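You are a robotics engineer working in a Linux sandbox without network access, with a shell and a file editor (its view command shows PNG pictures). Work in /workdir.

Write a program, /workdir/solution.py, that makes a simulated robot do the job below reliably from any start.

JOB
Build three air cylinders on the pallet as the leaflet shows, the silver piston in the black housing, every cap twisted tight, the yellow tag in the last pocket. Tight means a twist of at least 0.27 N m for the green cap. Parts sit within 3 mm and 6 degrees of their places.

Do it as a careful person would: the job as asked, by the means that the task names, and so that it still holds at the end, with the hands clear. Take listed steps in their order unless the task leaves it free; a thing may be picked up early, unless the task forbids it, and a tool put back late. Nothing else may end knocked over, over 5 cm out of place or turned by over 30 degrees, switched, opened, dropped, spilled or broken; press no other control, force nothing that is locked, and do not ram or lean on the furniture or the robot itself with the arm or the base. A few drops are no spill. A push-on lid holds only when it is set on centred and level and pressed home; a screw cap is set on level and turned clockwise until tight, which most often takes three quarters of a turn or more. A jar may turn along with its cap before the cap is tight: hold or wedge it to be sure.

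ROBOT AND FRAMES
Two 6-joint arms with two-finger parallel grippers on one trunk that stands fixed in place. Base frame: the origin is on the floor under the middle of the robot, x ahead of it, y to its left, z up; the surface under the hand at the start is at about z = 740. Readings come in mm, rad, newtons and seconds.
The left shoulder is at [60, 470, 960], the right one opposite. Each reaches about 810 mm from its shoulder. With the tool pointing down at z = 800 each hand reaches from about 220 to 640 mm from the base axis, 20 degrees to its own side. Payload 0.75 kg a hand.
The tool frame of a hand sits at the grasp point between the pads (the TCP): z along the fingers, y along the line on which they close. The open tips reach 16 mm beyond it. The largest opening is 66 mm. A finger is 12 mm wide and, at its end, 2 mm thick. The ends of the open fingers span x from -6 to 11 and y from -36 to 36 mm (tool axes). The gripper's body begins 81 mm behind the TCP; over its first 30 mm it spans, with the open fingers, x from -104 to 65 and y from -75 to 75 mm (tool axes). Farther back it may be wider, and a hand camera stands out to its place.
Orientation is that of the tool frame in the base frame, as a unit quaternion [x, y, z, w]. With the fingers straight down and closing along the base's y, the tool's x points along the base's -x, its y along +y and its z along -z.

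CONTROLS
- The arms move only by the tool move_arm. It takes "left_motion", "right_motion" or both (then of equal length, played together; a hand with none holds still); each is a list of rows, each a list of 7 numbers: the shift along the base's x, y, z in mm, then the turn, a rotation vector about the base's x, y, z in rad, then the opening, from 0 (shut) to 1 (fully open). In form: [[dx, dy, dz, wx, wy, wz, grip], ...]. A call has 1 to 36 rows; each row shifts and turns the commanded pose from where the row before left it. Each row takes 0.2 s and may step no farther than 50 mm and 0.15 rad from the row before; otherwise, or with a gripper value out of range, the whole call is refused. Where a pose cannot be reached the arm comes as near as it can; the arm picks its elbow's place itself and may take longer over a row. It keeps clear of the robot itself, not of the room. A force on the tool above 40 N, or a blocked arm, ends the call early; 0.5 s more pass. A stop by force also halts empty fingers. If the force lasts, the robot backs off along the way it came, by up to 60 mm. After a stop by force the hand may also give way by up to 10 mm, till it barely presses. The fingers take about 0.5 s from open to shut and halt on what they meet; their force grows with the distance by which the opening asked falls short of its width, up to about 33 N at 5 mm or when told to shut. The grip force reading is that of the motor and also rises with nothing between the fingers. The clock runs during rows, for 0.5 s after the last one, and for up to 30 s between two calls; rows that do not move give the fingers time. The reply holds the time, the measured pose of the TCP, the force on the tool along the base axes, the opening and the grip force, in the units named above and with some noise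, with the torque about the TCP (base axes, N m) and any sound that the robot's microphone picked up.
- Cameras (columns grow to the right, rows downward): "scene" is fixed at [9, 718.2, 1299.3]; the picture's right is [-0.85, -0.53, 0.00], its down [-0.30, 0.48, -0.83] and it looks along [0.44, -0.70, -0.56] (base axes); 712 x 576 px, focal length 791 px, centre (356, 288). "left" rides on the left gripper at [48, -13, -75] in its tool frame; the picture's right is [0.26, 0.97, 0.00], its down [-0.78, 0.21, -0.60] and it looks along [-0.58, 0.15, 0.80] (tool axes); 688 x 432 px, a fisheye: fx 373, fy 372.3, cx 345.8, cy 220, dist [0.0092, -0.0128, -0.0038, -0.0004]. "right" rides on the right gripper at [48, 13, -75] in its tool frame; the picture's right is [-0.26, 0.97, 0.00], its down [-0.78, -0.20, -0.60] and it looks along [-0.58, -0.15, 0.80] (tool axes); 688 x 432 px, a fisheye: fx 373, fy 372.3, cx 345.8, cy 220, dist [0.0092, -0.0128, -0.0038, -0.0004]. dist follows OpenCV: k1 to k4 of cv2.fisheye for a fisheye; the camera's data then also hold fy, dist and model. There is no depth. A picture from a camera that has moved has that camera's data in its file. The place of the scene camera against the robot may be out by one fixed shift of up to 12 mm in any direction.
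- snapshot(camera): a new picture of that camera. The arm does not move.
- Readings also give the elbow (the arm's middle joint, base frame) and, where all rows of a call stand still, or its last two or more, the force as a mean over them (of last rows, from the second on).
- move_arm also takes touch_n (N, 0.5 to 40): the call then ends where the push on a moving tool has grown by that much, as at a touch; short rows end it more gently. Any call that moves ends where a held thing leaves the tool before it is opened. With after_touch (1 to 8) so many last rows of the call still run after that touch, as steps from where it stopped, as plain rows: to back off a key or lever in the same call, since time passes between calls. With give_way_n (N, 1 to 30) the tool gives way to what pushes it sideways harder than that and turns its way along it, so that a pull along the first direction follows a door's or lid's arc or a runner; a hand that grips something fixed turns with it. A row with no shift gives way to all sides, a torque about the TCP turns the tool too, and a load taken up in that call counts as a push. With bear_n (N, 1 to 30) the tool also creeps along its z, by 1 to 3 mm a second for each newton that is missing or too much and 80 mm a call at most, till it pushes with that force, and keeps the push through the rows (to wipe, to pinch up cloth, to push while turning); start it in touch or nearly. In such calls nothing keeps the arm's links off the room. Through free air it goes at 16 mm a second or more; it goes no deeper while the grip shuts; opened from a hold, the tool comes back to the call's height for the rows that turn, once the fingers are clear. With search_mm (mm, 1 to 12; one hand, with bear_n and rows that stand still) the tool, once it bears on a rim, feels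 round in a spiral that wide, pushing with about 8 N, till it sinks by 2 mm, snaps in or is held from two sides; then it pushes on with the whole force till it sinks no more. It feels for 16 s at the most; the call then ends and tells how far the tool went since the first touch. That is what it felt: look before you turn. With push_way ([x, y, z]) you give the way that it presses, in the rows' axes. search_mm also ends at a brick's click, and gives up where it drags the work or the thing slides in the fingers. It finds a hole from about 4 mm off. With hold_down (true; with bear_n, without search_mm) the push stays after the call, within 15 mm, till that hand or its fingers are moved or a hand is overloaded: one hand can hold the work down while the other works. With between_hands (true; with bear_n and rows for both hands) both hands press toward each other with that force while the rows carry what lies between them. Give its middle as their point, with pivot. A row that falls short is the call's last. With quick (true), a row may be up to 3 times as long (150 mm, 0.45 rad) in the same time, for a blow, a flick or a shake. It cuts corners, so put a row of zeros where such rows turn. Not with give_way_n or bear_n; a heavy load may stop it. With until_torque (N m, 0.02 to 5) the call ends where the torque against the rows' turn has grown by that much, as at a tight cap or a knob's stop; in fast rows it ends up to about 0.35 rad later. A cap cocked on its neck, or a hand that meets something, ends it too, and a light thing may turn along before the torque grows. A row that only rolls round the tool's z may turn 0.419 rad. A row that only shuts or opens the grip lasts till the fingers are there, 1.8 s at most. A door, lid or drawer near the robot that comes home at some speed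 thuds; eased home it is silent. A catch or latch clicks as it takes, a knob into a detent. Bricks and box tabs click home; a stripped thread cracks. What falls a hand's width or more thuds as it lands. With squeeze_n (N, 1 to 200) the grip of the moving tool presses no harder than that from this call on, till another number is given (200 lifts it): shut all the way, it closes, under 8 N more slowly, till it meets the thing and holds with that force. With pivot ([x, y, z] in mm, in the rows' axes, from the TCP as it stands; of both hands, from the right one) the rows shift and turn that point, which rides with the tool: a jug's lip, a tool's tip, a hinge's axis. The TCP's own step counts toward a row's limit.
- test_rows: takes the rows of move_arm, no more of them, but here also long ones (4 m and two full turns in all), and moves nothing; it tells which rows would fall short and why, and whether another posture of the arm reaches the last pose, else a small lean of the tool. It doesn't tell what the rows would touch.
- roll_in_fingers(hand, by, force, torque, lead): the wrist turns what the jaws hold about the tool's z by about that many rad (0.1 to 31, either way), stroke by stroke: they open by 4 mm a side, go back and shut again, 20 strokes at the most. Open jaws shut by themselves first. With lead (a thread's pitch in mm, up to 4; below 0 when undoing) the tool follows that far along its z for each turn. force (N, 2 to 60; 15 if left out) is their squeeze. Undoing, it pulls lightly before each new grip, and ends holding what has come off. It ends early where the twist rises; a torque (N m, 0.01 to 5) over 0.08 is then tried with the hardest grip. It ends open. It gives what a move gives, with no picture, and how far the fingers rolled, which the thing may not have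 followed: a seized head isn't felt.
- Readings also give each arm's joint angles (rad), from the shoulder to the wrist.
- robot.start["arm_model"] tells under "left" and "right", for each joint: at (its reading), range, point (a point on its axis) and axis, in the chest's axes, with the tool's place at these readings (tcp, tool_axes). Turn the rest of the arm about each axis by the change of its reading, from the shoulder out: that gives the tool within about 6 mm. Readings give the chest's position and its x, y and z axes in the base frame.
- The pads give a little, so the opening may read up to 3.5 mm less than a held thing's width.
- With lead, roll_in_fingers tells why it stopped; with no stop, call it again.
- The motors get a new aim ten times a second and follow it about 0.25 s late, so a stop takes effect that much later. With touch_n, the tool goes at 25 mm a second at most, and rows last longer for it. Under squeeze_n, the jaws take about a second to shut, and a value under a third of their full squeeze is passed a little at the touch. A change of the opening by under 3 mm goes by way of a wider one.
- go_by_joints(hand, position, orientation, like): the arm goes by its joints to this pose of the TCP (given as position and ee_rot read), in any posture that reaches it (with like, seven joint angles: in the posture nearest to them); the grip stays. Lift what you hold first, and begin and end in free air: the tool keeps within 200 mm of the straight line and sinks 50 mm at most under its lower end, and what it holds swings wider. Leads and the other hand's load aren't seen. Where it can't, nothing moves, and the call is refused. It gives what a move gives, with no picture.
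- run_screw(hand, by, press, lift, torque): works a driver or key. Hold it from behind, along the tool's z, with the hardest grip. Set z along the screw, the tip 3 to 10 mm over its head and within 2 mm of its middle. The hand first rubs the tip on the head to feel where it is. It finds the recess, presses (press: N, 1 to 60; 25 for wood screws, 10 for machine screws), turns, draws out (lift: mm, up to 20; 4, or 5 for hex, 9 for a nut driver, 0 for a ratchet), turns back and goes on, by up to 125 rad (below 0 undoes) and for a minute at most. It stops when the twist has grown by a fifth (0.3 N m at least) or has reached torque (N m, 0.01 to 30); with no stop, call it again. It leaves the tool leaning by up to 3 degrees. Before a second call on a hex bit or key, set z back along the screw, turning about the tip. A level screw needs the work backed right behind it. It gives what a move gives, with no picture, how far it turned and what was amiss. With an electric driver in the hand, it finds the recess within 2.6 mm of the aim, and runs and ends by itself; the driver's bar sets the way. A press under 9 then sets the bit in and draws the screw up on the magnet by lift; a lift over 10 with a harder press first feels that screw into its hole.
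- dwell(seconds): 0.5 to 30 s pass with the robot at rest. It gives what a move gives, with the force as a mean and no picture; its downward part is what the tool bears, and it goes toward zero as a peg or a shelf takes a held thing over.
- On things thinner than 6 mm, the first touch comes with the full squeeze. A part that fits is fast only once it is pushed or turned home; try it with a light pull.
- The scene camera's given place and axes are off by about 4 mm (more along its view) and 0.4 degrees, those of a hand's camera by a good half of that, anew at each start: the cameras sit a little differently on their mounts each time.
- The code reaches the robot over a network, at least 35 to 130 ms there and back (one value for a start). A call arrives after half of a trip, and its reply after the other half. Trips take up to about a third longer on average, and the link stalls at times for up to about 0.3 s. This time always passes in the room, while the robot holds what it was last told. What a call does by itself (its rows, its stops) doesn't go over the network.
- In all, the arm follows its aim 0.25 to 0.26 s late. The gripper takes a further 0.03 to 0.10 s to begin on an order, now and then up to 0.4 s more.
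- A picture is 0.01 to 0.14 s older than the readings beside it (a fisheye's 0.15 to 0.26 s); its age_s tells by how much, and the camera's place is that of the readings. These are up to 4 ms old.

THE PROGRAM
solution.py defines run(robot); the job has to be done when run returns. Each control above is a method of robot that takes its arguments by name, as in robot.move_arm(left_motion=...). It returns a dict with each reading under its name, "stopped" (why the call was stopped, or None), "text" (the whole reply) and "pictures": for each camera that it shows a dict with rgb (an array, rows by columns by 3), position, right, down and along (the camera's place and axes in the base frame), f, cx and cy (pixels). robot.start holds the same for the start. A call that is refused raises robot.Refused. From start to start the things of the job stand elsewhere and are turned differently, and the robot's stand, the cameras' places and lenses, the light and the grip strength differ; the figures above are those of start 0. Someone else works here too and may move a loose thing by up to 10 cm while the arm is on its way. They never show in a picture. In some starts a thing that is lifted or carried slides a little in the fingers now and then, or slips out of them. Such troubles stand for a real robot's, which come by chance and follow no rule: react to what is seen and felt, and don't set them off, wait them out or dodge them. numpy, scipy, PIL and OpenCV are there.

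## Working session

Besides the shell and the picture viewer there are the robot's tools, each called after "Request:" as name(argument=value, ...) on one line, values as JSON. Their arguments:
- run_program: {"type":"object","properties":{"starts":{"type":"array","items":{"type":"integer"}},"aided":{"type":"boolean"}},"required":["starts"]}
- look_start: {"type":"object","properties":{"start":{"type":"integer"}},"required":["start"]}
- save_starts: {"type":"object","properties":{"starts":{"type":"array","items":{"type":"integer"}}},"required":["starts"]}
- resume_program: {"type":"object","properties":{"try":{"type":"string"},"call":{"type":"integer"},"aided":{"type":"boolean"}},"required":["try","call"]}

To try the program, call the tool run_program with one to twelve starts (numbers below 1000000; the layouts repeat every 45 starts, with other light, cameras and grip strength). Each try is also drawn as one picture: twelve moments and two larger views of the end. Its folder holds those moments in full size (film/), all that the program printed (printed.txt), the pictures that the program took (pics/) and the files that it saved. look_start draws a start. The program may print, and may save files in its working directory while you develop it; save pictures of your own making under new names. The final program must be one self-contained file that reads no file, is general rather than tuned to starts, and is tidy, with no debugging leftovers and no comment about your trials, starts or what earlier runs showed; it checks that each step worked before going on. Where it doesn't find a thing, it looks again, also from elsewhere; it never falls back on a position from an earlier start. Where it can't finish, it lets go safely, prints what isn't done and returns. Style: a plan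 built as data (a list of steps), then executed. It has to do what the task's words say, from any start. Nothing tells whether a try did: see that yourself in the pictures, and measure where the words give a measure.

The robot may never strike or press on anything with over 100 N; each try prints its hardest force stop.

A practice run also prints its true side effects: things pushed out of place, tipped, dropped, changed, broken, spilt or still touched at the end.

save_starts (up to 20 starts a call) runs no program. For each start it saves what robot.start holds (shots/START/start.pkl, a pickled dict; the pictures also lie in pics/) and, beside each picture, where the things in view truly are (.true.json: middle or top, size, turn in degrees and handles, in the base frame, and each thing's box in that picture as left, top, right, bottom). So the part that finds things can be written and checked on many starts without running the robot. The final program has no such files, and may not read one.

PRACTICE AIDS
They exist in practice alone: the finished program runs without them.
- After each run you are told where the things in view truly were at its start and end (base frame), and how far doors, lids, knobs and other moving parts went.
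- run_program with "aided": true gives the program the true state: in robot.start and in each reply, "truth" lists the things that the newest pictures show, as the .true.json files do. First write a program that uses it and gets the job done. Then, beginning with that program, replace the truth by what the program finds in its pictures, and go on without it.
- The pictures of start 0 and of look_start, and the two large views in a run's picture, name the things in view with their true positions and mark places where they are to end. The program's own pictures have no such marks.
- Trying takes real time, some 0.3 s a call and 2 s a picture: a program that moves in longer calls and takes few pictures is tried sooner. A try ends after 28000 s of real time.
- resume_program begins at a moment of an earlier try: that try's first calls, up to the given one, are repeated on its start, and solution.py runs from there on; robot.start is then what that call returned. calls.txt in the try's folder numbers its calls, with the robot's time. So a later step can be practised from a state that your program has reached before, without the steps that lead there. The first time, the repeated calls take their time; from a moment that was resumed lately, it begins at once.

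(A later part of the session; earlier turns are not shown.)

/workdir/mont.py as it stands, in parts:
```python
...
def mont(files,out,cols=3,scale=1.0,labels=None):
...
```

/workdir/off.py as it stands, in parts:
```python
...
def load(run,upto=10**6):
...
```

```bash
cd /workdir; cat src/i_planner.py src/j_handling.py
```

```text
# ---------------------------------------------------------------------------- choosing how to move a part

LEANS, LYING_LEANS = np.arange(-20, 41, 10) * DEG, np.arange(-50, 61, 10) * DEG
STEEP_LEANS, HEADINGS = LYING_LEANS[abs(LYING_LEANS) > 35 * DEG], np.arange(0, 360, 15) * DEG
FINE_LEANS, FINE_HEADINGS = np.arange(-25, 56, 5) * DEG, np.arange(0, 360, 5) * DEG
GAP = 9.0  # by how much the open fingers are wider than the part
DETOUR = 6.0  # the cost of setting a part down on the way
RIM = PALLET_TOP - POCKET_DEPTH + HOUSING_HEIGHT
NUDGE_HEIGHT = RIM + 3.5


def pinch_point(lean):
    """The point of the tips that meets the axis of a standing part: toward their lower corner if they lean."""
    return TIP + [3.5 * np.clip(lean / (30 * DEG), -1, 1), 0, 0]


def tool_at(point, heading, lean):
    axes = tool_axes(heading, lean)
    return pose(point - axes @ pinch_point(lean), axes)


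def lowest_tip(tool):
    return carry(tool, FINGER_BODY[:4])[:, 2].min()


@dataclass
class Grasp:
    """A pose of a hand round a part. Its cost is at least that of the arm's posture, and more for want of room."""
    bench: Bench
    blocks: np.ndarray
    arm: Arm
    tool: np.ndarray
    width: float
    entry: float = 0.0  # how far the tips come down beside the part
    extra: float = 0.0

    @property
    def lean(self):
        return heading_and_lean(self.tool)[1]

    def least(self):
        strain = self.arm.strain(self.tool)
        if strain > 25:
            return np.inf
        failures = sum(self.resembles(other) for other in self.bench.failures)
        return strain + self.extra + (self.lean / (28 * DEG)) ** 2 + 4 * failures

    def resembles(self, other):
        twist = twist_between(self.tool, other.tool)
        return other.arm is self.arm and norm(twist[:3]) < 25 and norm(twist[3:]) < 25 * DEG

    def drift(self):
        """Where the hand is, as seen from this pose, when the tips pass the part's top on their way down."""
        return self.arm.hover(self.tool, self.entry)[:3, 3] - self.tool[:3, 3]

    @property
    def opening(self):
        return min(self.width + GAP + 2 * abs(self.drift @ self.tool[:3, 1]), MAX_OPENING)

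    def cost(self):
        tools = [self.tool, shifted(self.tool, self.drift)] if self.entry else [self.tool]
        room = min(self.bench.clearance(self.arm, tool, self.opening, self.blocks) for tool in tools)
        return self.least + (max(7 - room, 0) / 2) ** 2 + 30 * max(0.5 - room, 0) if room > -4 else np.inf


@dataclass
class Move:
    """A part is taken, and put into its pocket or, if there is a spot, down on the table."""
    pick: Grasp = None
    put: Grasp = None
    spot: np.ndarray = None
    extra: float = 0.0

    @property
    def least(self):
        return self.pick.least + self.put.least + self.extra if self.pick else np.inf

    @property
    def cost(self):
        return self.pick.cost + self.put.cost + self.extra if self.pick else np.inf


def cheapest(options):
    best = Move()
    for option in sorted(options, key=lambda option: option.least):
        if option.least >= best.cost:
            break
        if option.cost < best.cost:
            best = option
    return best


def possible(grasps):
    """Those of the grasps that can be made, the easiest first."""
    return sorted((grasp for grasp in grasps if grasp.least < np.inf and grasp.cost < np.inf), key=lambda grasp: grasp.cost)


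class Planner:
    """Finds the easiest next move on a part's way to its pocket."""

    def __init__(self, bench, part, pocket):
        self.bench, self.part, self.pocket, self.kind = bench, part, pocket, part.kind
        self.blocks = bench.blocks(but=[part, pocket] if part.level > PALLET_TOP else [part])
        foot = bench.pocket(pocket) + UP * (self.kind.seat + self.kind.drop)
        self.in_pocket = self.standing_grasps(foot, 0, bench.blocks(but=[part, pocket]))

    def standing_grasps(self, foot, entry, blocks, leans=LEANS, headings=HEADINGS):
        """For each arm and lean, the grasps at all headings."""
        point = foot + UP * (self.kind.height - self.kind.grip_depth)
        return [[Grasp(self.bench, blocks, arm, tool_at(point, heading, lean), self.kind.width, entry)
                 for heading in headings] for arm in self.bench.arms for lean in leans]

    def lying_grasps(self, frame, level, leans, grips):
        """The grasps on the part as it lies or stands upside down, with the tips on what it rests on or well round it."""
        along, upturned = np.arctan2(frame[1, 2], frame[0, 2]), tilt_of(frame) > UPTURNED - 30 * DEG
        top = frame[2, 3] + self.kind.depth_under(-frame[:3, :3])
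        for (height, width, askew), heading, lean in itertools.product(
                grips, HEADINGS if upturned else (along, along + np.pi), leans):
            axes = tool_axes(heading + askew, lean)
            tool = pose(carry(frame, UP * height) - axes @ (pinch_point(lean) if upturned else TIP), axes)
            if not upturned:
                tool = shifted(tool, axes[:, 2] * min((lowest_tip(tool) - level - 0.5) / np.cos(lean), 9))
            for arm in self.bench.arms:
                yield Grasp(self.bench, self.blocks, arm, tool, width, top - lowest_tip(tool))

    @staticmethod
    def pairings(picks, puts, turns=range(len(HEADINGS))):
        """The picks and puts by the same arm at the same lean, their headings one of these steps apart."""
        return [Move(pick, put_row[(k + step) % len(put_row)]) for pick_row, put_row in zip(picks, puts)
                for k, pick in enumerate(pick_row) if pick.least < np.inf for step in turns]

    @staticmethod
    def from_present_posture(picks):
        """The picks, each dearer by how far the hand has to turn for it."""
        return [replace(pick, extra=min(1.0, norm(pick.tool[:3, :3] - pick.arm.read[:3, :3]).max() / (30 * DEG)))
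                for pick in picks]

    def spots(self):
        """Free spots on the table, each with the grasps there and the cost of going on from it."""
        spots = self.bench.free_spots(self.part)
        tables = [self.standing_grasps(spot, self.kind.grip_depth, self.blocks) for spot in spots]
        return sorted(((spot, table, DETOUR + cheapest(self.pairings(table, self.in_pocket)).cost)
                       for spot, table in zip(spots, tables)), key=lambda row: row[2])

    def next_move(self, direct=True, detours=True):
        if not self.part.upright:
            return self.move_lying() if detours else Move()
        picks = self.standing_grasps(self.part.frame[:3, 3], self.kind.grip_depth, self.blocks)
        picks = [self.from_present_posture(row) for row in picks]
        turns = range(len(HEADINGS))
        if self.kind is CAP:
            first = round((self.bench.gaps(self.pocket) - yaw_of(self.part.frame)) / HEADINGS[1])
            turns = range(first, first + len(HEADINGS), len(HEADINGS) // 3)
        moves = [cheapest(self.pairings(picks, self.in_pocket, turns) if direct else [])]
        if detours and moves[0].cost > DETOUR + 3 and self.kind is not CYLINDER:
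            moves += [replace(cheapest(self.pairings(picks, table)), spot=spot, extra=onward)
                      for spot, table, onward in self.spots]
            if cheapest(moves).cost > DETOUR + 10:
                picks = sum(self.standing_grasps(self.part.frame[:3, 3], self.kind.grip_depth, self.blocks,
                                                 FINE_LEANS, FINE_HEADINGS), [])
                for pick in possible(self.from_present_posture(picks))[:4]:
                    moves += [move for move, _ in self.set_downs(pick, pick.lean, 0)]
        return cheapest(moves)

    def set_downs(self, pick, lean, extra, count=5):
        """The moves that set the part down at the best spots with this lean, each with the part's frame there."""
        held = inverse(pick.tool) @ self.part.frame
        for (spot, _, onward), heading in itertools.product(self.spots[:count], HEADINGS[::2]):
            frame = self.kind.resting(tool_axes(heading, lean) @ held[:3, :3], spot, TABLE)
            put = Grasp(self.bench, self.blocks, pick.arm, frame @ inverse(held), pick.width)
            if lowest_tip(put.tool) > TABLE - 1:
                yield Move(pick, put, spot, onward + extra), frame

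    def crosswise(self, before):
        """The easiest grasp, low round the part on its housing, that closes across this earlier one."""
        foot = np.r_[self.bench.pocket(self.pocket)[:2], NUDGE_HEIGHT + self.kind.grip_depth - self.kind.height]
        grasps = sum(self.standing_grasps(foot, 0, self.blocks), [])
        return cheapest(replace(grasp, extra=12 * (grasp.tool[:3, 1] @ before.tool[:3, 1]) ** 2) for grasp in grasps)

    def way_out(self, load):
        """The easiest move that sets down the part, which this load holds, as it now sits in the fingers."""
        self.part.frame = load.frame
        pick = Grasp(self.bench, self.blocks, load.arm, load.arm.tool, load.width)
        leans = [pick.lean] + [lean for lean in FINE_LEANS if abs(lean - pick.lean) < self.kind.rights_itself]
        moves = [move for lean in leans for move, _ in self.set_downs(pick, lean, (lean - pick.lean) ** 2 * 20)]
        return min(moves, key=lambda move: move.put.cost + min(move.extra, 50), default=Move())

    def short_of_righted(self, lean, pick, frame):
        """How far the part, taken in this frame by this pick, is from its next posture on the way to standing once
        the hand has that lean. Up to 1 it will tip over into that posture."""
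        kind = self.kind
        goal = max(tilt for tilt in kind.tilts + kind.fallen if tilt < kind.off_upright(frame) - 25 * DEG)
        return abs(kind.off_upright(tool_axes(0, lean) @ pick.tool[:3, :3].T @ frame[:3, :3]) - goal) / kind.rights_itself

    def steep_pick(self, frame):
        """The easiest grasp from which the hand can right the part if it lies like this on the table."""
        return cheapest(grasp for grasp in self.lying_grasps(frame, TABLE, STEEP_LEANS, self.kind.lying_grips[:1])
                        if min(self.short_of_righted(lean, grasp, frame) for lean in STEEP_LEANS) < 1)

    def move_lying(self):
        """Rights the part or, where there is no room to take it steeply enough, lays it down elsewhere."""
        kind = self.kind
        picks = possible(self.from_present_posture(
            self.lying_grasps(self.part.frame, self.part.level, LYING_LEANS, kind.lying_grips)))
        moves = []
        for lean in LYING_LEANS:
            shorts = [(pick, self.short_of_righted(lean, pick, self.part.frame)) for pick in picks if pick.width == kind.width]
            for pick, short in [(pick, short) for pick, short in shorts if short < 1][:6]:
                moves += [move for move, _ in self.set_downs(pick, lean, 4 * short ** 2)]
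        for pick in picks[:3]:
            if cheapest(moves).cost > pick.cost + 3 * DETOUR + 8:
                by_its_ends = abs(pick.tool[:3, 1] @ self.part.frame[:3, 2]) > 0.7
                for move, frame in self.set_downs(pick, 0 if by_its_ends else pick.lean, DETOUR + 9, None):
                    if move.put.cost < np.inf:
                        moves.append(replace(move, extra=move.extra + self.steep_pick(kind.settled(frame, TABLE)).cost))
        return cheapest(moves)


# ---------------------------------------------------------------------------- handling a part

# Where a part is tried, from the middle of its place as that is seen.
SEARCH = [np.zeros(3)] * 2 + [1.1 * rot_z(k * 144 * DEG)[:, 0] for k in range(5)]


def backed_off(tool, distance=30.0):
    """The pose drawn back along the fingers by this distance at least, and till they are above all parts."""
    return tool @ pose([0, 0, -max(distance, (LOOKOUT_HEIGHT - lowest_tip(tool)) / -tool[2, 2])])


def with_marks(view, frame):
    """A cap's frame, turned so that its x points at one of its marks."""
    yaw, clear = cap_marks(view, frame)
    dev.log('  marks %.0f %.2f' % (yaw / DEG, clear))  #DBG
    return frame @ pose([0, 0, 0], rot_z(yaw - yaw_of(frame))) if clear > CLEAR_MARKS else frame


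def without(view, kind, frame):
    """The view with what this part covers marked as hidden."""
    view = copy.copy(view)
    view.hide(carry(frame, kind.rims), 4)
    return view


@dataclass
class Load:
    """A part in a hand, with its frame in the tool's."""
    arm: Arm
    part: Part
    held: np.ndarray
    width: float

    @property
    def frame(self):
        return self.arm.tool @ self.held

    def upright_at(self, foot, tool, yaw=None):
        """The pose, turned much like this one, at which the part stands upright with its foot there."""
        axes = turn(np.cross(tool[:3, :3] @ self.held[:3, 2], UP)) @ tool[:3, :3]
        if yaw is not None:
            axes = rot_z(wrap(yaw - yaw_of(axes @ self.held[:3, :3]), THIRD)) @ axes
        return pose(foot - axes @ self.held[:3, 3], axes)

    @property
    def is_held(self):
        return self.width - 3.5 < self.arm.opening < self.width + 2

    def feel(self):
        if not self.is_held:
            raise Setback(f"the {self.arm.name} hand does not hold the {self.part.kind.name}")

    def see(self, view):
        """Corrects where the part sits in the fingers."""
        self.feel()
        kind, frame = self.part.kind, self.frame
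        dev.keep('held', view, kind=kind.name, frame=frame)  #DBG
        score, fit = locate(view, kind, frame, 5, 0.2 if kind.drop else 1.0, 0.025)
        dev.log('  held', kind.name, '%.2f' % score, fit.matched, fit.shown, twist_between(self.held, inverse(self.arm.tool) @ fit.frame) * [1, 1, 1, 57, 57, 57], (inverse(self.arm.tool) @ fit.frame)[:3, 3])  #DBG
        self.held = inverse(self.arm.tool) @ (with_marks(view, fit.frame) if kind is CAP else fit.frame)


class Handler:
    """Takes parts up, sets them down and puts them into their places."""

    def __init__(self, bench):
        self.bench = bench
        self.load = None

    def sight(self, view, part):
        """Finds the part in a close view, near where it is thought to be. Returns whether it is there.

        A cap that shows no marks is upside down.
        """
        kind, places, reach = part.kind, [part.middle], 13
        dev.keep('sight', view, kind=kind.name, frame=part.frame, level=part.level)  #DBG
        if kind is SPRING:
            places, reach = likely_places([view], kind, part.level, norm(MAP - part.middle[:2]) < 18, 2), 4
        for tilts in (kind.tilts, kind.fallen if kind is CAP or not part.upright else ()):
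            score, frame = max((best_frame([view], kind, kind.postures(place, part.level, tilts), reach)
                                for place in places if tilts), key=lambda result: result[0], default=(0, None))
            dev.log(' sight', kind.name, '%.2f' % score, frame is not None and (kind.middle(frame), kind.middle(frame) - part.middle, round(tilt_of(frame) / DEG)), dev.near(part.middle))  #DBG
            if score > kind.least_score:
                part.frame, part.score = frame, max(part.score, score)
                if self.refine(view, part, 2.0) and not (kind is CAP and part.upright
                                                         and cap_marks(view, part.frame)[1] < CLEAR_MARKS):
                    return True
        return False

    @staticmethod
    def refine(view, part, doubt):
        if part.kind is CYLINDER and part.upright:
            fit = locate_capped(view, part.frame, 2 * doubt)
        else:
            fit = refit(view, part.kind, part.frame, doubt, 0.2 if part.kind.drop else doubt,
                        0.003 if part.upright else 0.04, (6, 4, 3, 2.5))
        dev.log('  refine', fit.matched, fit.shown, twist_between(part.frame, fit.frame) * [1, 1, 1, 57, 57, 57], part.kind.middle(fit.frame))  #DBG
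        part.frame = with_marks(view, fit.frame) if part.kind is CAP else fit.frame
        return fit.share > 0.35

    def approach(self, planner, direct):
        """Brings a hand over the part and looks, till what it sees bears a move out. None if it finds no such move."""
        move, part = planner.next_move(direct), planner.part
        overheads = self.bench.overheads(part.middle)
        for _ in range(4):
            if move.pick:
                arm, lookout = move.pick.arm, backed_off(move.pick.tool)
                dev.log(dev.n(), 'plan', part.kind.name, '%.1f' % move.cost, move.pick.arm.name, np.array(heading_and_lean(move.pick.tool) + heading_and_lean(move.put.tool)) / DEG, move.spot)  #DBG
            elif overheads:
                arm, lookout = overheads.pop(0)
                dev.log(dev.n(), 'no plan', part.kind.name)  #DBG
            else:
                break
            arm.want_opening(MAX_OPENING)
            self.bench.travel(arm, lookout)
            if not self.sight(self.bench.look(arm), part):
                self.bench.failures += [move.pick] if move.pick else []
                return None
            move = planner.next_move(direct)
            if move.pick and move.pick.arm is arm and norm(twist_between(lookout, move.pick.tool)[3:]) < 18 * DEG:
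                return move
        return None

    def pick(self, part, grasp):
        """Takes the part and lifts it a little. Returns whether the fingers have found it."""
        arm, seen = grasp.arm, part.middle
        arm.want_opening(grasp.opening)
        arm.move(arm.hover(grasp.tool, grasp.entry + 8), step=15, rest=1)
        if not self.refine(self.bench.look(arm), part, 1.0):
            self.bench.failures.append(grasp)
            raise Setback(f"the {part.kind.name} is no longer under the hand")
        point = pinch_point(grasp.lean)
        target = carry(grasp.tool, point) + part.middle - seen
        arm.line_up(point, target, 0.7)
        path = arm.sink(point, target[2] - 3.5 * (not part.upright))
        arm.drive(arm.course(path), path[-1])
        arm.relax()
        dev.log(dev.n(), ' pick error', carry(arm.tool, point) - target, 'opening %.1f' % arm.opening)  #DBG
        if part.upright and abs(carry(arm.tool, point) - target)[2] > (1.3 if part.kind is CAP else 2.5):
            arm.line_up(point, target, 1.0, by=ELBOW, tries=4)
            arm.relax()
            dev.log(dev.n(), ' pick error', carry(arm.tool, point) - target)  #DBG
        arm.set_opening(0)
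        held = inverse(arm.tool) @ part.frame
        held[1, 3] -= part.kind.middle(held)[1]
        dev.log(dev.n(), ' shut %.1f' % arm.opening, held[:3, 3])  #DBG
        self.load = Load(arm, part, held, grasp.width)
        if not self.load.is_held:
            self.bench.failures.append(grasp)
            self.let_go(arm, grasp.opening)
            return False
        self.bench.loose.remove(part)
        arm.move(shifted(arm.tool, 14 * UP), step=5, trust=0)
        return True

    def let_go(self, arm, opening):
        """Opens the fingers and draws them back to where the camera sees the part."""
        self.load = None
        arm.relax()
        arm.set_opening(opening)
        tool = arm.tool
        arm.move(shifted(tool, 16 * UP), step=6)
        arm.move(backed_off(tool, 35))
        arm.set_opening(MAX_OPENING)

    def set_down(self, put, spot):
        load, kind = self.load, self.load.part.kind
        self.bench.travel(load.arm, backed_off(put.tool))
        load.see(self.bench.look(load.arm))
        axes = put.tool[:3, :3] @ load.held[:3, :3]
        tool = kind.resting(axes, spot, TABLE) @ inverse(load.held)
        load.arm.move(shifted(tool, 8 * UP), step=15)
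        load.arm.move(shifted(tool, -3 * UP), step=3, trust=0)
        dev.log(dev.n(), ' set down', twist_between(tool, load.arm.tool)[:3], 'tilt %.0f' % (tilt_of(load.frame) / DEG), load.arm.force)  #DBG
        load.part.frame, load.part.level = kind.settled(tool @ load.held, TABLE), TABLE
        self.bench.loose.append(load.part)
        self.let_go(load.arm, min(2 * kind.radius + GAP + 4, MAX_OPENING))

    def insert(self, put, pocket):
        """Lowers the load into its place and lets go; where it sticks, tries again round about."""
        load, arm, kind = self.load, self.load.arm, self.load.part.kind
        yaw = self.bench.gaps(pocket) if kind is CAP else None
        mouth = self.bench.pocket(pocket) + UP * kind.mouth
        for attempt, aside in enumerate(SEARCH):
            lookout = load.upright_at(mouth, put.tool, yaw) @ pose([-10 - 8 * (kind is CAP), 0, -42])
            if attempt:
                arm.move(shifted(arm.tool, 12 * UP), lookout, step=10, rest=1)
                self.bench.calibration.loosen_pallet(1.5, 0.7 * DEG)
            else:
                self.bench.travel(arm, lookout)
            view = self.bench.look(arm)
            bare = without(view, kind, load.frame)
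            mouth = self.bench.see_pocket(bare, pocket) + UP * kind.mouth
            view.camera = bare.camera
            load.see(view)
            aside = aside + dev.offset(kind, pocket)  #DBG
            if self.push_in(load.upright_at(mouth + aside, put.tool, yaw), mouth + aside):
                return self.let_go(arm, put.opening)
        self.bench.failures.append(put)
        raise Setback(f"the {kind.name} does not go in")

    def nudge(self, grasp, part, pocket):
        """Shuts the fingers loosely about the housing's axis, so that a part which has stuck there is centred and falls in."""
        arm, point = grasp.arm, pinch_point(grasp.lean)
        self.bench.travel(arm, backed_off(grasp.tool, 40))
        view = self.bench.look(arm)
        view.hide(carry(part.frame, np.r_[ring(10, 0), ring(12, part.kind.height)]))
        target = np.r_[self.bench.see_pocket(view, pocket)[:2], NUDGE_HEIGHT]
        arm.want_opening(2 * RADIUS)
        arm.move(arm.hover(shifted(grasp.tool, target - carry(grasp.tool, point)), part.kind.height + 4), step=15)
        arm.line_up(point, target, 0.5)
        path = arm.sink(point, target[2])
        arm.drive(arm.course(path), path[-1])
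        arm.relax()
        arm.set_opening(grasp.width + 0.7)
        dev.log(dev.n(), ' nudged', carry(arm.tool, point) - target, arm.opening, arm.name, np.array(heading_and_lean(grasp.tool)) / DEG)  #DBG
        self.let_go(arm, 2 * RADIUS)

    def push_in(self, tool, mouth):
        """Takes the load's foot to the mouth and down from there. Returns whether it may be let go.

        A piston or spring that catches on the edge of the bore slides in once it is free, and a cap is seated later.
        """
        load, arm, kind, foot = self.load, self.load.arm, self.load.part.kind, self.load.held[:3, 3]
        arm.move(arm.hover(tool, 8), step=10)
        lined = arm.line_up(foot, mouth + 0.8 * UP, 0.4)
        dev.log('  lined', lined, (lambda q: arm.place_of(q, foot) - mouth)(arm.sink(foot, mouth[2])[-1]))  #DBG
        path = arm.sink(foot, mouth[2] - (2.5 if kind is CAP else 4), step=3)
        arm.drive(arm.course(path), path[-1], trust=0)
        dev.log('  sunk', load.frame[:3, 3] - mouth, arm.force, 'lean %.0f' % (heading_and_lean(tool)[1] / DEG))  #DBG
        load.feel()
        depth = mouth[2] - load.frame[2, 3]
        if kind.drop and depth > 2.5:
            rim = mouth[2] - kind.mouth + RIM - PALLET_TOP
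            arm.move(shifted(arm.tool, -UP * np.clip(lowest_tip(arm.tool) - rim - 1.5, 0, 9 - depth)), step=2.5, trust=0)
        if kind.mouth:
            return True
        if depth < POCKET_DEPTH - 0.5:
            arm.move(shifted(arm.tool, mouth - load.frame[:3, 3] - UP * (POCKET_DEPTH + 2.5)), step=2.5, trust=0)
        dev.log(dev.n(), ' pushed', kind.name, load.frame[:3, 3] - mouth, arm.force)  #DBG
        return mouth[2] - load.frame[2, 3] > 2.4
```

```bash
cd /workdir; cat src/k_twist.py src/l_job.py
```

```text
# ---------------------------------------------------------------------------- tightening a cap

MEETING = np.array([340.0, 50.0, 900.0])  # where one hand holds a cylinder's foot for the other, y to its own side
SIDE_HEADING, SIDE_GRIP, SIDE_GRIP_HEIGHT = 97 * DEG, np.array([TIP[0], 0.0, 11.0]), 6.0
RIM_GRIP_DEPTH, CENTRING_HEIGHT, CARRYING_HEIGHT = 2.5, 20.5, 12.0
RUB_RADIUS, TWIST_STEP, TWIST_STEPS, RAMP_STEPS = 4.0, 4 * DEG, 33, 14
# Torques in N m: what the wrist takes to turn a free cap at the most, and how much more it takes
# once the cap draws down, once it is tight and at its stop.
FREE_TORQUE, RAMP_TORQUE, TIGHT_TORQUE, STOP_TORQUE = 0.18, 0.09, 0.3, 0.42


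class Twister:
    """Tightens the cap of a lifted cylinder: the other hand holds the housing, which would turn along in its pocket."""

    def __init__(self, handler, pocket, housing):
        self.handler, self.bench, self.load = handler, handler.bench, handler.load
        self.pocket, self.housing = pocket, housing
        self.arm, self.helper = self.load.arm, self.load.arm.other
        self.proud = np.clip(self.load.part.frame[2, 3] - self.load.part.level, 0, PROUD)
        self.hold = self.carrying = None
        self.tightening = 0  # in how many steps the torque has grown before a stop; a sudden stop counts as one

    def present(self):
        """Holds the cylinder out in the middle, with the fingers closing crosswise to the helper's."""
        foot = MEETING * [1, self.arm.side, 1]
        axes = tool_axes(self.arm.side * (SIDE_HEADING - np.pi / 2), heading_and_lean(self.arm.tool)[1])
        self.carrying = self.load.upright_at(foot, pose(foot, axes))
        self.bench.travel(self.arm, self.carrying)

    def hold_housing(self, attempt):
        helper, axes = self.helper, tool_axes(self.arm.side * SIDE_HEADING, np.pi / 2)
        frame = shifted(self.load.frame, -self.proud * UP)

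        def tool(back):
            return pose(carry(frame, UP * SIDE_GRIP_HEIGHT) - axes @ (SIDE_GRIP + [0, 0, back]), axes)

        self.load.feel()
        helper.set_opening(62)
        if not attempt:
            self.bench.travel(helper, tool(80), rest=0, alone=False)
        for back, doubt, reaches in ((50 + 15 * attempt, 5, (28, 22, 15, 10, 6, 4, 3)), (25, 1.5, (8, 5, 3, 2.5))):
            helper.move(tool(back), step=10, rest=1)
            view = self.bench.look(helper)
            dev.keep('side', view, kind=self.housing.name, frame=frame)  #DBG
            fit = refit(view, self.housing, frame, doubt, doubt, 0.015, reaches)
            dev.log(dev.n(), ' side', fit.matched, fit.shown, twist_between(frame, fit.frame) * [1, 1, 1, 57, 57, 57])  #DBG
            if fit.share < 0.4:
                raise Setback(f"the {helper.name} hand does not make out the housing")
            frame = fit.frame
        helper.move(tool(0), step=7)
        target = carry(tool(0), SIDE_GRIP)
        helper.line_up(SIDE_GRIP, target, 1.2, by=ELBOW, tries=4)
        helper.relax()
        dev.log(dev.n(), ' side error', carry(helper.tool, SIDE_GRIP) - target, 'proud %.1f' % self.proud)  #DBG
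        helper.set_opening(0)
        hold = Load(helper, self.load.part, inverse(helper.tool) @ shifted(self.load.frame, -self.proud * UP),
                    self.load.width)
        hold.feel()
        self.hold = self.handler.load = hold

    def see_cap(self):
        """The frame of a cylinder whose cap is where the hand sees the cap."""
        view = self.bench.look(self.arm)
        dev.keep('cap', view, kind='cylinder', frame=self.hold.frame)  #DBG
        fit = locate_capped(view, self.hold.frame, 8)
        if fit.share < 0.4:
            raise Setback("the cap is not to be seen")
        return fit.frame

    def take_anew(self, axes, target_at, tolerance):
        """Lets go of the cylinder that the helper holds, and pinches it by these axes at a point that goes by its cap."""
        arm, point = self.arm, pinch_point(heading_and_lean(axes)[1])
        arm.relax()
        arm.set_opening(52)
        self.hold.feel()
        above = carry(self.hold.frame, UP * (CYLINDER_HEIGHT + PROUD + 7))
        arm.move(shifted(arm.tool, UP * max(above[2] - lowest_tip(arm.tool), 0)), step=5)
        arm.move(pose(above + 2 * UP - axes @ point, axes), rest=1)
        cap = self.see_cap()
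        arm.move(pose(target_at(cap) - axes @ point, axes), step=4)
        for _ in range(4):
            arm.line_up(point, target_at(cap), 0.7 * tolerance, by=ELBOW, tries=5)
            arm.relax()
            cap = self.see_cap()
            dev.log(dev.n(), ' regrip error', carry(arm.tool, point) - target_at(cap))  #DBG
            if (abs(carry(arm.tool, point) - target_at(cap)) < [1.5 * tolerance, 1.5 * tolerance, tolerance]).all():
                break
        arm.set_opening(0)
        self.load.held = inverse(arm.tool) @ cap
        self.load.held[1, 3] -= carry(inverse(arm.tool), target_at(cap))[1]
        dev.log(dev.n(), ' shut %.1f' % arm.opening)  #DBG
        self.load.feel()

    def along_axis(self, heading):
        return turn(np.cross(UP, self.hold.frame[:3, 2])) @ tool_axes(heading, 0)

    def take_both(self, axes, height):
        """Pinches cap and housing together. They are equally wide, so the flat pads centre one on the other."""
        self.take_anew(axes, lambda cap: np.r_[cap[:2, 3], self.hold.frame[2, 3] + height], 1.5)

    def twist(self, press):
        """Presses on the cap, rubs it round into its seat and turns it clockwise. Returns whether it has come to a stop."""
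        arm, torques = self.arm, []
        pressed = shifted(arm.tool, -press * UP)
        arm.move(pressed, step=2, trust=0)
        if not self.tightening:
            rub = [shifted(pressed, RUB_RADIUS * rot_z(k * 45 * DEG)[:, 0] - UP * k / 8) for k in range(12)]
            arm.move(*rub, shifted(pressed, -2 * UP), step=3, trust=0)
            dev.log(dev.n(), ' rubbed', twist_between(pressed, arm.tool)[:3], arm.force); dev.peek(arm); dev.log('  peek', dev.theta(self.hold.frame[:3, 3] + 20 * UP))  #DBG
        for step in range(TWIST_STEPS + RAMP_STEPS):
            arm.send([arm.command @ pose(TIP, rot_z(TWIST_STEP)) @ pose(-TIP)])
            torques.append(-arm.moment @ arm.read[:3, 2])
            rise = np.array(torques) - min(np.median(torques[:6]), FREE_TORQUE)
            if rise[-1] > STOP_TORQUE or np.sum(rise[-10:-3] > TIGHT_TORQUE) >= 3:
                last = rise[-RAMP_STEPS:]
                self.tightening += max(1, np.sum((last > RAMP_TORQUE) & (last < TIGHT_TORQUE)))
                dev.log(dev.n(), ' TWIST', *['%.0f' % (100 * t) for t in torques], 'ramp', self.tightening, dev.sound())  #DBG
                return True
            if step >= TWIST_STEPS and rise[-3:].mean() < RAMP_TORQUE:
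                break
        dev.log(dev.n(), ' TWIST no stop', *['%.0f' % (100 * t) for t in torques])  #DBG
        return False

    def turn_home(self, attempt):
        """Twists the cap to its stop. One that has not taken twice is centred on the housing first."""
        if attempt > 1 and not self.tightening:
            for swing in (np.pi / 2, np.pi):
                self.take_both(self.along_axis(self.arm.side * (SIDE_HEADING - swing)), CENTRING_HEIGHT)
        depth = RIM_GRIP_DEPTH - 0.3 * self.tightening
        self.take_anew(self.along_axis(self.arm.bearing(self.hold.frame[:3, 3]) + 60 * DEG),
                       lambda cap: carry(cap, UP * (CYLINDER_HEIGHT - depth)), 0.8)
        if not self.twist(press=3 + attempt):
            raise Setback("the cap turns but does not take")
        if self.tightening < 3:
            raise Setback("the cap has stopped without growing tighter first")
        self.bench.tight.add(self.pocket)

    def hand_back(self):
        """Takes the cylinder back from the helper. The hand that is then empty withdraws."""
        try:
            if self.hold:
                persist(lambda attempt: self.take_both(self.carrying[:3, :3], CARRYING_HEIGHT), 4)
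                self.handler.load = self.load
        finally:
            empty = self.handler.load.arm.other
            empty.relax()
            empty.set_opening(62)
            empty.move(empty.tool @ pose([0, 0, -80]), step=10)
            self.bench.park(empty)

    def tighten(self):
        self.present()
        try:
            persist(self.hold_housing, 3)
            persist(self.turn_home, 6)
        finally:
            self.hand_back()


# ---------------------------------------------------------------------------- the job

@dataclass(frozen=True)
class Step:
    action: str
    kind: Kind
    pocket: str

    def __str__(self):
        return f"{self.action} the {self.kind.name} ({self.pocket} pocket)"


CYLINDERS = {"back left": (RED_HOUSING, BLACK_PISTON, SPRING),
             "back right": (BLACK_HOUSING, SILVER_PISTON, SPRING),
             "front right": (SILVER_HOUSING, BLACK_PISTON, SPRING)}
PLAN = ([Step("fit", kinds[layer], pocket) for layer in range(3) for pocket, kinds in CYLINDERS.items()]
        + [step for pocket in CYLINDERS for step in (Step("fit", CAP, pocket), Step("tighten", CYLINDER, pocket))]
        + [Step("fit", TAG, "front left")])
TRIES, NUDGES = 8, 4


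def repair(pocket):
    """The steps that put a cylinder together again after it has fallen apart."""
    shell, *inner = CYLINDERS[pocket]
    return ([Step("clear", kind, pocket) for kind in (CAP, *inner)] + [Step("fit", shell, pocket)]
            + [Step("refit", kind, pocket) for kind in inner] + [Step("fit", CAP, pocket)])


class Builder:
    """Carries out the steps of the plan and checks each."""

    def __init__(self, robot):
        self.bench = Bench(robot, [step.kind for step in PLAN if step.action == "fit"])
        self.handler = Handler(self.bench)
        self.left = list(PLAN)

    def choose(self, kind, pocket):
        """The planner for that loose part of this kind which is the easiest to fit, or is already over the pocket."""
        planners = [Planner(self.bench, part, pocket) for part in self.bench.loose if part.kind is kind]
        return min(planners, default=None,
                   key=lambda planner: (planner.part.level <= PALLET_TOP, planner.next_move(detours=False).cost))

    def take(self, kind, planner, direct=True):
        """Takes up the planner's part and returns the move to go on with. Where that fails, looks over the table."""
        move = planner and self.handler.approach(planner, direct)
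        if not (move and self.handler.pick(planner.part, move.pick)):
            self.bench.look_again([kind], planner and planner.part)
            raise Setback(f"no {kind.name} could be taken where one had been seen")
        return move

    def fetch(self, kind, pocket):
        """Takes a part of this kind into a hand that can put it into the pocket. Returns the grasp for that."""
        planner = self.choose(kind, pocket)
        for _ in range(5):
            move = self.take(kind, planner)
            if move.spot is None:
                return move.put
            self.handler.set_down(move.put, move.spot)
            planner = Planner(self.bench, planner.part, pocket)
        raise Setback(f"the {kind.name} does not come within reach")

    def put_in(self, kind, pocket, put):
        """Puts the held part into its place, and looks whether it sits there. One that should fall in is helped along."""
        bench = self.bench
        self.handler.insert(put, pocket)
        part = Part(kind, pose(bench.pocket(pocket) + kind.mouth * UP), PALLET_TOP + kind.mouth)
        nudges = NUDGES if kind.drop else 0
        while not bench.inspect(put.arm, kind, pocket):
            dev.log('RESULT', False, dev.near(bench.pocket(pocket) + 10 * UP, 45))  #DBG
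            if not nudges:
                bench.loose.append(part)
                raise Setback(f"the {kind.name} does not sit in its place")
            put, nudges = Planner(bench, part, pocket).crosswise(put), nudges - 1
            self.handler.nudge(put, part, pocket)
        dev.log('RESULT', True, dev.near(bench.pocket(pocket) + 10 * UP, 45))  #DBG
        bench.note_fitted(kind, pocket)

    def fit(self, kind, pocket):
        self.put_in(kind, pocket, self.fetch(kind, pocket))

    def refit(self, kind, pocket):
        """Fits the part unless it has stayed in its housing."""
        if self.bench.inspect(self.bench.working, kind, pocket):
            self.bench.note_fitted(kind, pocket)
        else:
            self.fit(kind, pocket)

    def clear(self, kind, pocket):
        """Moves a part of this kind that has fallen on the pallet to the table."""
        for part in [part for part in self.bench.loose if part.kind is kind and part.level > PEG_TOP and part.believed]:
            move = self.take(kind, Planner(self.bench, part, pocket), direct=False)
            self.handler.set_down(move.put, move.spot)

    def tighten(self, kind, pocket):
        """Lifts the cylinder out, tightens its cap between both hands and puts it back."""
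        bench = self.bench
        if bench.filled[pocket]:
            bench.note_lifted(pocket)
        elif pocket not in bench.tight and not any(part.kind is kind and part.believed for part in bench.loose):
            self.left[:0] = repair(pocket)
            bench.note_apart([*CYLINDERS[pocket], CAP])
            raise Setback("it has fallen apart")
        put = self.fetch(kind, pocket)
        if pocket not in bench.tight:
            Twister(self.handler, pocket, CYLINDERS[pocket][0]).tighten()
        self.put_in(kind, pocket, put)

    def recover(self, pocket):
        """Sets down what is still held, or looks where it has fallen."""
        bench, load = self.bench, self.handler.load
        if load and load.is_held:
            move = Planner(bench, load.part, pocket).way_out(load)
            if move.put is None:
                raise Setback(f"there is no room to set the {load.part.kind.name} down")
            self.handler.set_down(move.put, move.spot)
        elif load:
            self.handler.load = None
            bench.travel(load.arm, load.arm.raised(load.arm.tool, TRAVEL_HEIGHT))
            bench.look_again([load.part.kind])

    def work(self):
        """Carries out the steps that are left, till one has failed too often."""
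        setbacks = collections.Counter()
        while self.left and setbacks[self.left[0]] < TRIES:
            step = self.left[0]
            dev.log('=====', step, dev.clock())  #DBG
            try:
                getattr(self, step.action)(step.kind, step.pocket)
                self.left.pop(0)
            except Setback as reason:
                print(f"{step}: {reason}")
                dev.log(dev.n(), 'SETBACK', reason)  #DBG
                setbacks[step] += 1
                persist(lambda attempt: self.recover(step.pocket), 4)


def run(robot):
    robot = dev.start(robot)  #DBG
    builder = Builder(robot)
    dev.prepare(builder)  #DBG
    try:
        persist(builder.bench.survey, 3)
        builder.work()
        for arm in builder.bench.arms:
            builder.bench.park(arm)
    except (Setback, robot.Refused) as reason:
        print(reason)
    for step in builder.left:
        print("not done:", step)
    dev.log('GAVE UP' if builder.left else 'done', dev.clock())  #DBG
```

```bash
cd /workdir; ls shots/34 shots/34/pics; cat t12.py t17.py mont.py; ls runs | tail -30
```

```text
shots/34:
pics
start.pkl

shots/34/pics:
000_left.json
000_left.png
000_left.true.json
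000_right.json
000_right.png
000_right.true.json
000_scene.json
000_scene.png
000_scene.true.json
from rp import *
import lib,sys,pickle,os
def surveyed(run):
    """the bench after the survey of this run, cached"""
    f='v/b_%s.pkl'%run
    if not os.path.exists(f):
        def work(self): lib.B=self; raise dev.End()
        Builder.work=work
        replay(run); b=lib.B.bench
        pickle.dump(dict(leaflet=b.leaflet,holders=[vars(h) for h in b.holders],cloth=[vars(h) for h in b.cloth],area=b.area,state=b.calibration.state,errors=[a.errors for a in b.arms],loose=[(p.kind.name,p.frame,p.level) for p in b.loose]),open(f,'wb'))
    d=pickle.load(open(f,'rb')); b=Builder(dev.Rec(None,(run,0),save=False)).bench
    b.leaflet,b.area,b.calibration.state=d['leaflet'],d['area'],d['state']; b.holders=[Block(**h) for h in d['holders']]; b.cloth=[Block(**h) for h in d['cloth']]
    for a,e in zip(b.arms,d['errors']): a.errors=e
    b.loose=[Part(KIND[k],fr,l) for k,fr,l in d['loose']]; return b
if __name__=='__main__':
    b=surveyed('037_start19')
    from t6 import plot
    from t7 import why,hl
    b.loose=[q for q in b.loose if 'housing' not in q.kind.name and abs(q.middle[0]-325)>3]
    for k,ks in CYLINDERS.items(): b.filled[k]=list(ks[:1])
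    p=[p for p in b.loose if p.kind is SILVER_PISTON][0]
    cv2.imwrite('v/a.png',cv2.resize(plot(b,p.middle),None,fx=2,fy=2))
    pl=Planner(b,p,'back right')
    print(pl.next_move().cost,[(s,round(o,1)) for s,_,o in pl.spots])
    for g in pl.lying_grasps(p.frame,p.level,LYING_LEANS,p.kind.lying_grips):
        if g.least<np.inf: print(g.arm.name[0],g.width,hl(g.tool),'%.1f %.1f'%(g.least,g.cost),why(b,g))
from t12 import *
from t7 import why,hl
import time
def show(m): return 'none' if not m.pick else '%.1f = %.1f+%.1f+%.1f %s %s>%s %s'%(m.cost,m.pick.cost,m.put.cost,m.extra,m.pick.arm.name,hl(m.pick.tool),hl(m.put.tool),m.spot)
def chain(b,p,pocket,direct=True):
    for i in range(5):
        t0=time.time(); m=Planner(b,p,pocket).next_move(direct); print('   ',p.kind.name,'tilt %.0f'%(tilt_of(p.frame)/DEG),p.middle.round(),show(m),'%.1fs'%(time.time()-t0))
        if m.spot is None: break
        p.frame=p.kind.settled(m.put.tool@inverse(m.pick.tool)@p.frame,TABLE); p.level=TABLE; direct=True
if __name__=='__main__':
    b=surveyed('038_start34')
    b.loose=[q for q in b.loose if 'housing' not in q.kind.name and not('piston' in q.kind.name and q.upright)]
    for k,ks in CYLINDERS.items(): b.filled[k]=list(ks[:1])
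    p=[p for p in b.loose if p.kind is BLACK_PISTON][0]
    chain(b,p,'front right')
    b.loose=[q for q in b.loose if q.kind in(CAP,TAG)]; b.filled['front right']=[]; b.ledges={p:(1,0.3) for p in POCKETS}
    for kind in (CAP,SILVER_HOUSING,CYLINDER,TAG):
        for tilt in kind.fallen:
            for place,level in ((b.pocket('front right')+[-8,30,0],775),(np.array([300,-20,0]),740),(b.pocket('back right')+[-5,55,0],775)):
                print(kind.name,level)
                p=Part(kind,kind.resting(rot_z(np.random.uniform(0,6.3))@rot_y(tilt),place,level),level); b.loose.append(p); chain(b,p,'front right'); b.loose.remove(p)
import sys,cv2,numpy as np
def mont(files,out,cols=3,scale=1.0,labels=None):
    ims=[]
    for i,f in enumerate(files):
        im=cv2.imread(f) if isinstance(f,str) else f.copy()
        if scale!=1: im=cv2.resize(im,None,fx=scale,fy=scale,interpolation=cv2.INTER_AREA if scale<1 else cv2.INTER_CUBIC)
        if labels: cv2.putText(im,str(labels[i]),(5,18),0,0.6,(0,255,255),2)
        ims.append(im)
    h=max(i.shape[0] for i in ims); w=max(i.shape[1] for i in ims)
    rows=(len(ims)+cols-1)//cols
    M=np.zeros((rows*h,cols*w,3),np.uint8)
    for i,im in enumerate(ims):
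        M[i//cols*h:i//cols*h+im.shape[0],i%cols*w:i%cols*w+im.shape[1]]=im
    cv2.imwrite(out,M)
def crop(f,cx,cy,r,k=5,gain=1.0,gamma=1.0):
    im=cv2.imread(f) if isinstance(f,str) else f
    im=cv2.copyMakeBorder(im,r,r,r,r,cv2.BORDER_CONSTANT)[int(cy):int(cy)+2*r,int(cx):int(cx)+2*r]
    im=cv2.resize(im,None,fx=k,fy=k,interpolation=cv2.INTER_CUBIC)
    return np.clip(255*(im/255*gain)**gamma,0,255).astype(np.uint8)
036_start4
036_start5
036_start6
036_start7
036_start8
036_start9
037_start0
037_start10
037_start12
037_start14
037_start15
037_start16
037_start17
037_start18
037_start19
037_start20
037_start7
037_start9
038_start14
038_start19
038_start20
038_start21
038_start22
038_start23
038_start24
038_start28
038_start30
038_start34
038_start43
038_start44
```

```bash
cd /workdir; python3 -c "
from mont import *
mont(['shots/%d/pics/000_scene.png'%k for k in (34,31,32,33,36,37)],'v/a.png',3,0.9,[34,31,32,33,36,37])"; python3 -c "
import json
d=json.load(open('shots/34/pics/000_scene.true.json'))
for t in (d if isinstance(d,list) else d['things']): print({k:v for k,v in t.items() if k!='box'})
"; cat rp.py t6.py
```

```text
{'name': 'assembly pallet', 'centre': [435.0, 25.0, 757.0], 'size': [172.0, 128.0, 35.0], 'yaw': -96.0, 'tilt': 0, 'foot_top_z': [740.0, 775.0]}
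{'name': 'red housing', 'centre': [277.0, -11.0, 752.0], 'size': [40.0, 40.0, 25.0], 'yaw': -105.0, 'tilt': 0, 'foot_top_z': [740.0, 765.0]}
{'name': 'black piston', 'centre': [329.0, -163.0, 764.0], 'size': [19.0, 19.0, 21.0], 'yaw': -74.0, 'tilt': 0, 'foot_top_z': [754.0, 775.0]}
{'name': 'bronze spring', 'centre': [506.0, -105.0, 748.0], 'size': [15.0, 15.0, 17.0], 'yaw': 90.0, 'tilt': 0, 'foot_top_z': [740.0, 757.0]}
{'name': 'black housing', 'centre': [282.0, -76.0, 752.0], 'size': [40.0, 40.0, 25.0], 'yaw': 90.0, 'tilt': 0, 'foot_top_z': [740.0, 765.0]}
{'name': 'silver piston', 'centre': [537.0, -8.0, 750.0], 'size': [15.0, 15.0, 21.0], 'yaw': 161.0, 'tilt': 0, 'foot_top_z': [740.0, 761.0]}
{'name': 'bronze spring', 'centre': [558.0, -39.0, 748.0], 'size': [15.0, 15.0, 17.0], 'yaw': -112.0, 'tilt': 0, 'foot_top_z': [740.0, 757.0]}
{'name': 'silver housing', 'centre': [307.0, 79.0, 752.0], 'size': [40.0, 40.0, 25.0], 'yaw': 173.0, 'tilt': 0, 'foot_top_z': [740.0, 765.0]}
{'name': 'black piston', 'centre': [533.0, -226.0, 744.0], 'size': [19.0, 19.0, 21.0], 'yaw': 160.0, 'tilt': 124, 'foot_top_z': [727.0, 761.0]}
{'name': 'bronze spring', 'centre': [547.0, 138.0, 748.0], 'size': [15.0, 15.0, 17.0], 'yaw': 60.0, 'tilt': 0, 'foot_top_z': [740.0, 757.0]}
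{'name': 'yellow data tag', 'centre': [239.0, 79.0, 749.0], 'size': [40.0, 40.0, 18.0], 'yaw': -87.0, 'tilt': 0, 'foot_top_z': [740.0, 758.0]}
{'name': 'green cap', 'centre': [334.0, 174.0, 765.0], 'size': [40.0, 40.0, 8.0], 'yaw': -82.0, 'tilt': 0, 'foot_top_z': [761.0, 769.0]}
{'name': 'green cap', 'centre': [405.0, 184.0, 765.0], 'size': [40.0, 40.0, 8.0], 'yaw': -82.0, 'tilt': 0, 'foot_top_z': [761.0, 769.0]}
{'name': 'green cap', 'centre': [477.0, 194.0, 765.0], 'size': [40.0, 40.0, 8.0], 'yaw': -82.0, 'tilt': 0, 'foot_top_z': [761.0, 769.0]}
{'name': 'cap holder', 'centre': [405.0, 184.0, 752.0], 'size': [56.0, 200.0, 25.0], 'yaw': -82.0, 'tilt': 0, 'foot_top_z': [740.0, 765.0]}
{'name': 'piston holder', 'centre': [389.0, -153.0, 750.0], 'size': [50.0, 300.0, 21.0], 'yaw': -93.0, 'tilt': 0, 'foot_top_z': [740.0, 761.0]}
"""rp.py: replays a recorded try offline through the current program; hooks get called on the way"""
import lib, dev, sys, numpy as np
from lib import *
from mont import *
def replay(run,upto=10**6,quiet=True):
    out=[]
    dev.log=(lambda *a: None) if quiet else print
    def start(robot): dev.R=dev.Rec(None,(run,upto),save=False); return dev.R
    dev.start=start
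    try: lib.run(None)
    except dev.End: pass
def draw(v,kind,frame,r=45,k=4,im=None,c=None,colour=(0,255,0)):
    c=v.project(kind.middle(frame)).astype(int) if c is None else c
    im=crop(v.rgb[...,::-1].copy(),*c,r,k,1.15,0.75) if im is None else im
    for p in projected_outline(v,kind.outline(carry(inverse(frame),v.eye)),frame)[1]:
        cv2.circle(im,tuple(np.int32(((p-c+r+0.5)*k-0.5)*16)),14,colour,-1,cv2.LINE_AA,4)
    return im
import pickle,glob
KIND={k.name:k for k in(RED_HOUSING,BLACK_HOUSING,SILVER_HOUSING,BLACK_PISTON,SILVER_PISTON,CAP,SPRING,TAG,CYLINDER)}
def kept(pattern,tag=None,kind=None):
    for f in sorted(glob.glob(f'/workdir/runs/{pattern}/kept.pkl')):
        fh=open(f,'rb')
        while True:
            try: t,n,d,k,truth=pickle.load(fh)
            except EOFError: break
            if (tag and t not in tag) or (kind and k.get('kind') not in kind): continue
            rgb=cv2.imdecode(d['rgb'],1); c=d['camera']
            v=View(dict(rgb=rgb,right=c[:3,0],down=c[:3,1],along=c[:3,2],position=c[:3,3],f=d['focal'][0],fy=d['focal'][1],cx=d['centre'][0],cy=d['centre'][1],dist=d['dist']))
            v.free=np.unpackbits(d['free']).reshape(rgb.shape[:2]).astype(bool); v.tool=d['tool']; v.n=n; v.run=f.split('/')[-2]; v.tag=t; v.truth=truth; v.k=k
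            yield v
from t5 import *
def plot(b,mark):
    im=np.full((560,820,3),255,np.uint8); f=lambda p:(int(410-p[1]),int(720-p[0]))
    g=np.stack(np.meshgrid(720-np.arange(560.),410-np.arange(820.),indexing='ij'),-1)
    for r in b.blocks():
        im[beside(g,*r[:-1])<0]=np.clip(220-(r[-1]-740)*2.5,0,255)
    for p in b.loose:
        cv2.circle(im,f(p.middle),int(p.kind.radius),(0,0,255) if p.upright else (255,0,0),1); cv2.putText(im,''.join(w[0] for w in p.kind.name.split()),f(p.middle+[0,-p.kind.radius,0]),0,0.4,(0,120,0))
        if not p.upright: cv2.line(im,f(p.frame[:3,3]),f(carry(p.frame,UP*25)),(255,0,0),2)
    cv2.line(im,f(carry(b.leaflet,[-300,0,0])),f(carry(b.leaflet,[300,0,0])),(0,0,0),2); cv2.circle(im,f(mark),30,(0,160,255),2)
    return im[40:540,100:760]
if __name__=='__main__':
    C=[(1,[494,-205]),(5,[393,-85]),(13,[553,-33]),(26,[614,-3]),(27,[591,43]),(35,[0,0]),(43,[463,-86]),(44,[463,-155]),(6,[386,-205])]
    mont([plot(true_bench(s),m) for s,m in C],'v/a.png',3,0.8,[c[0] for c in C])
```

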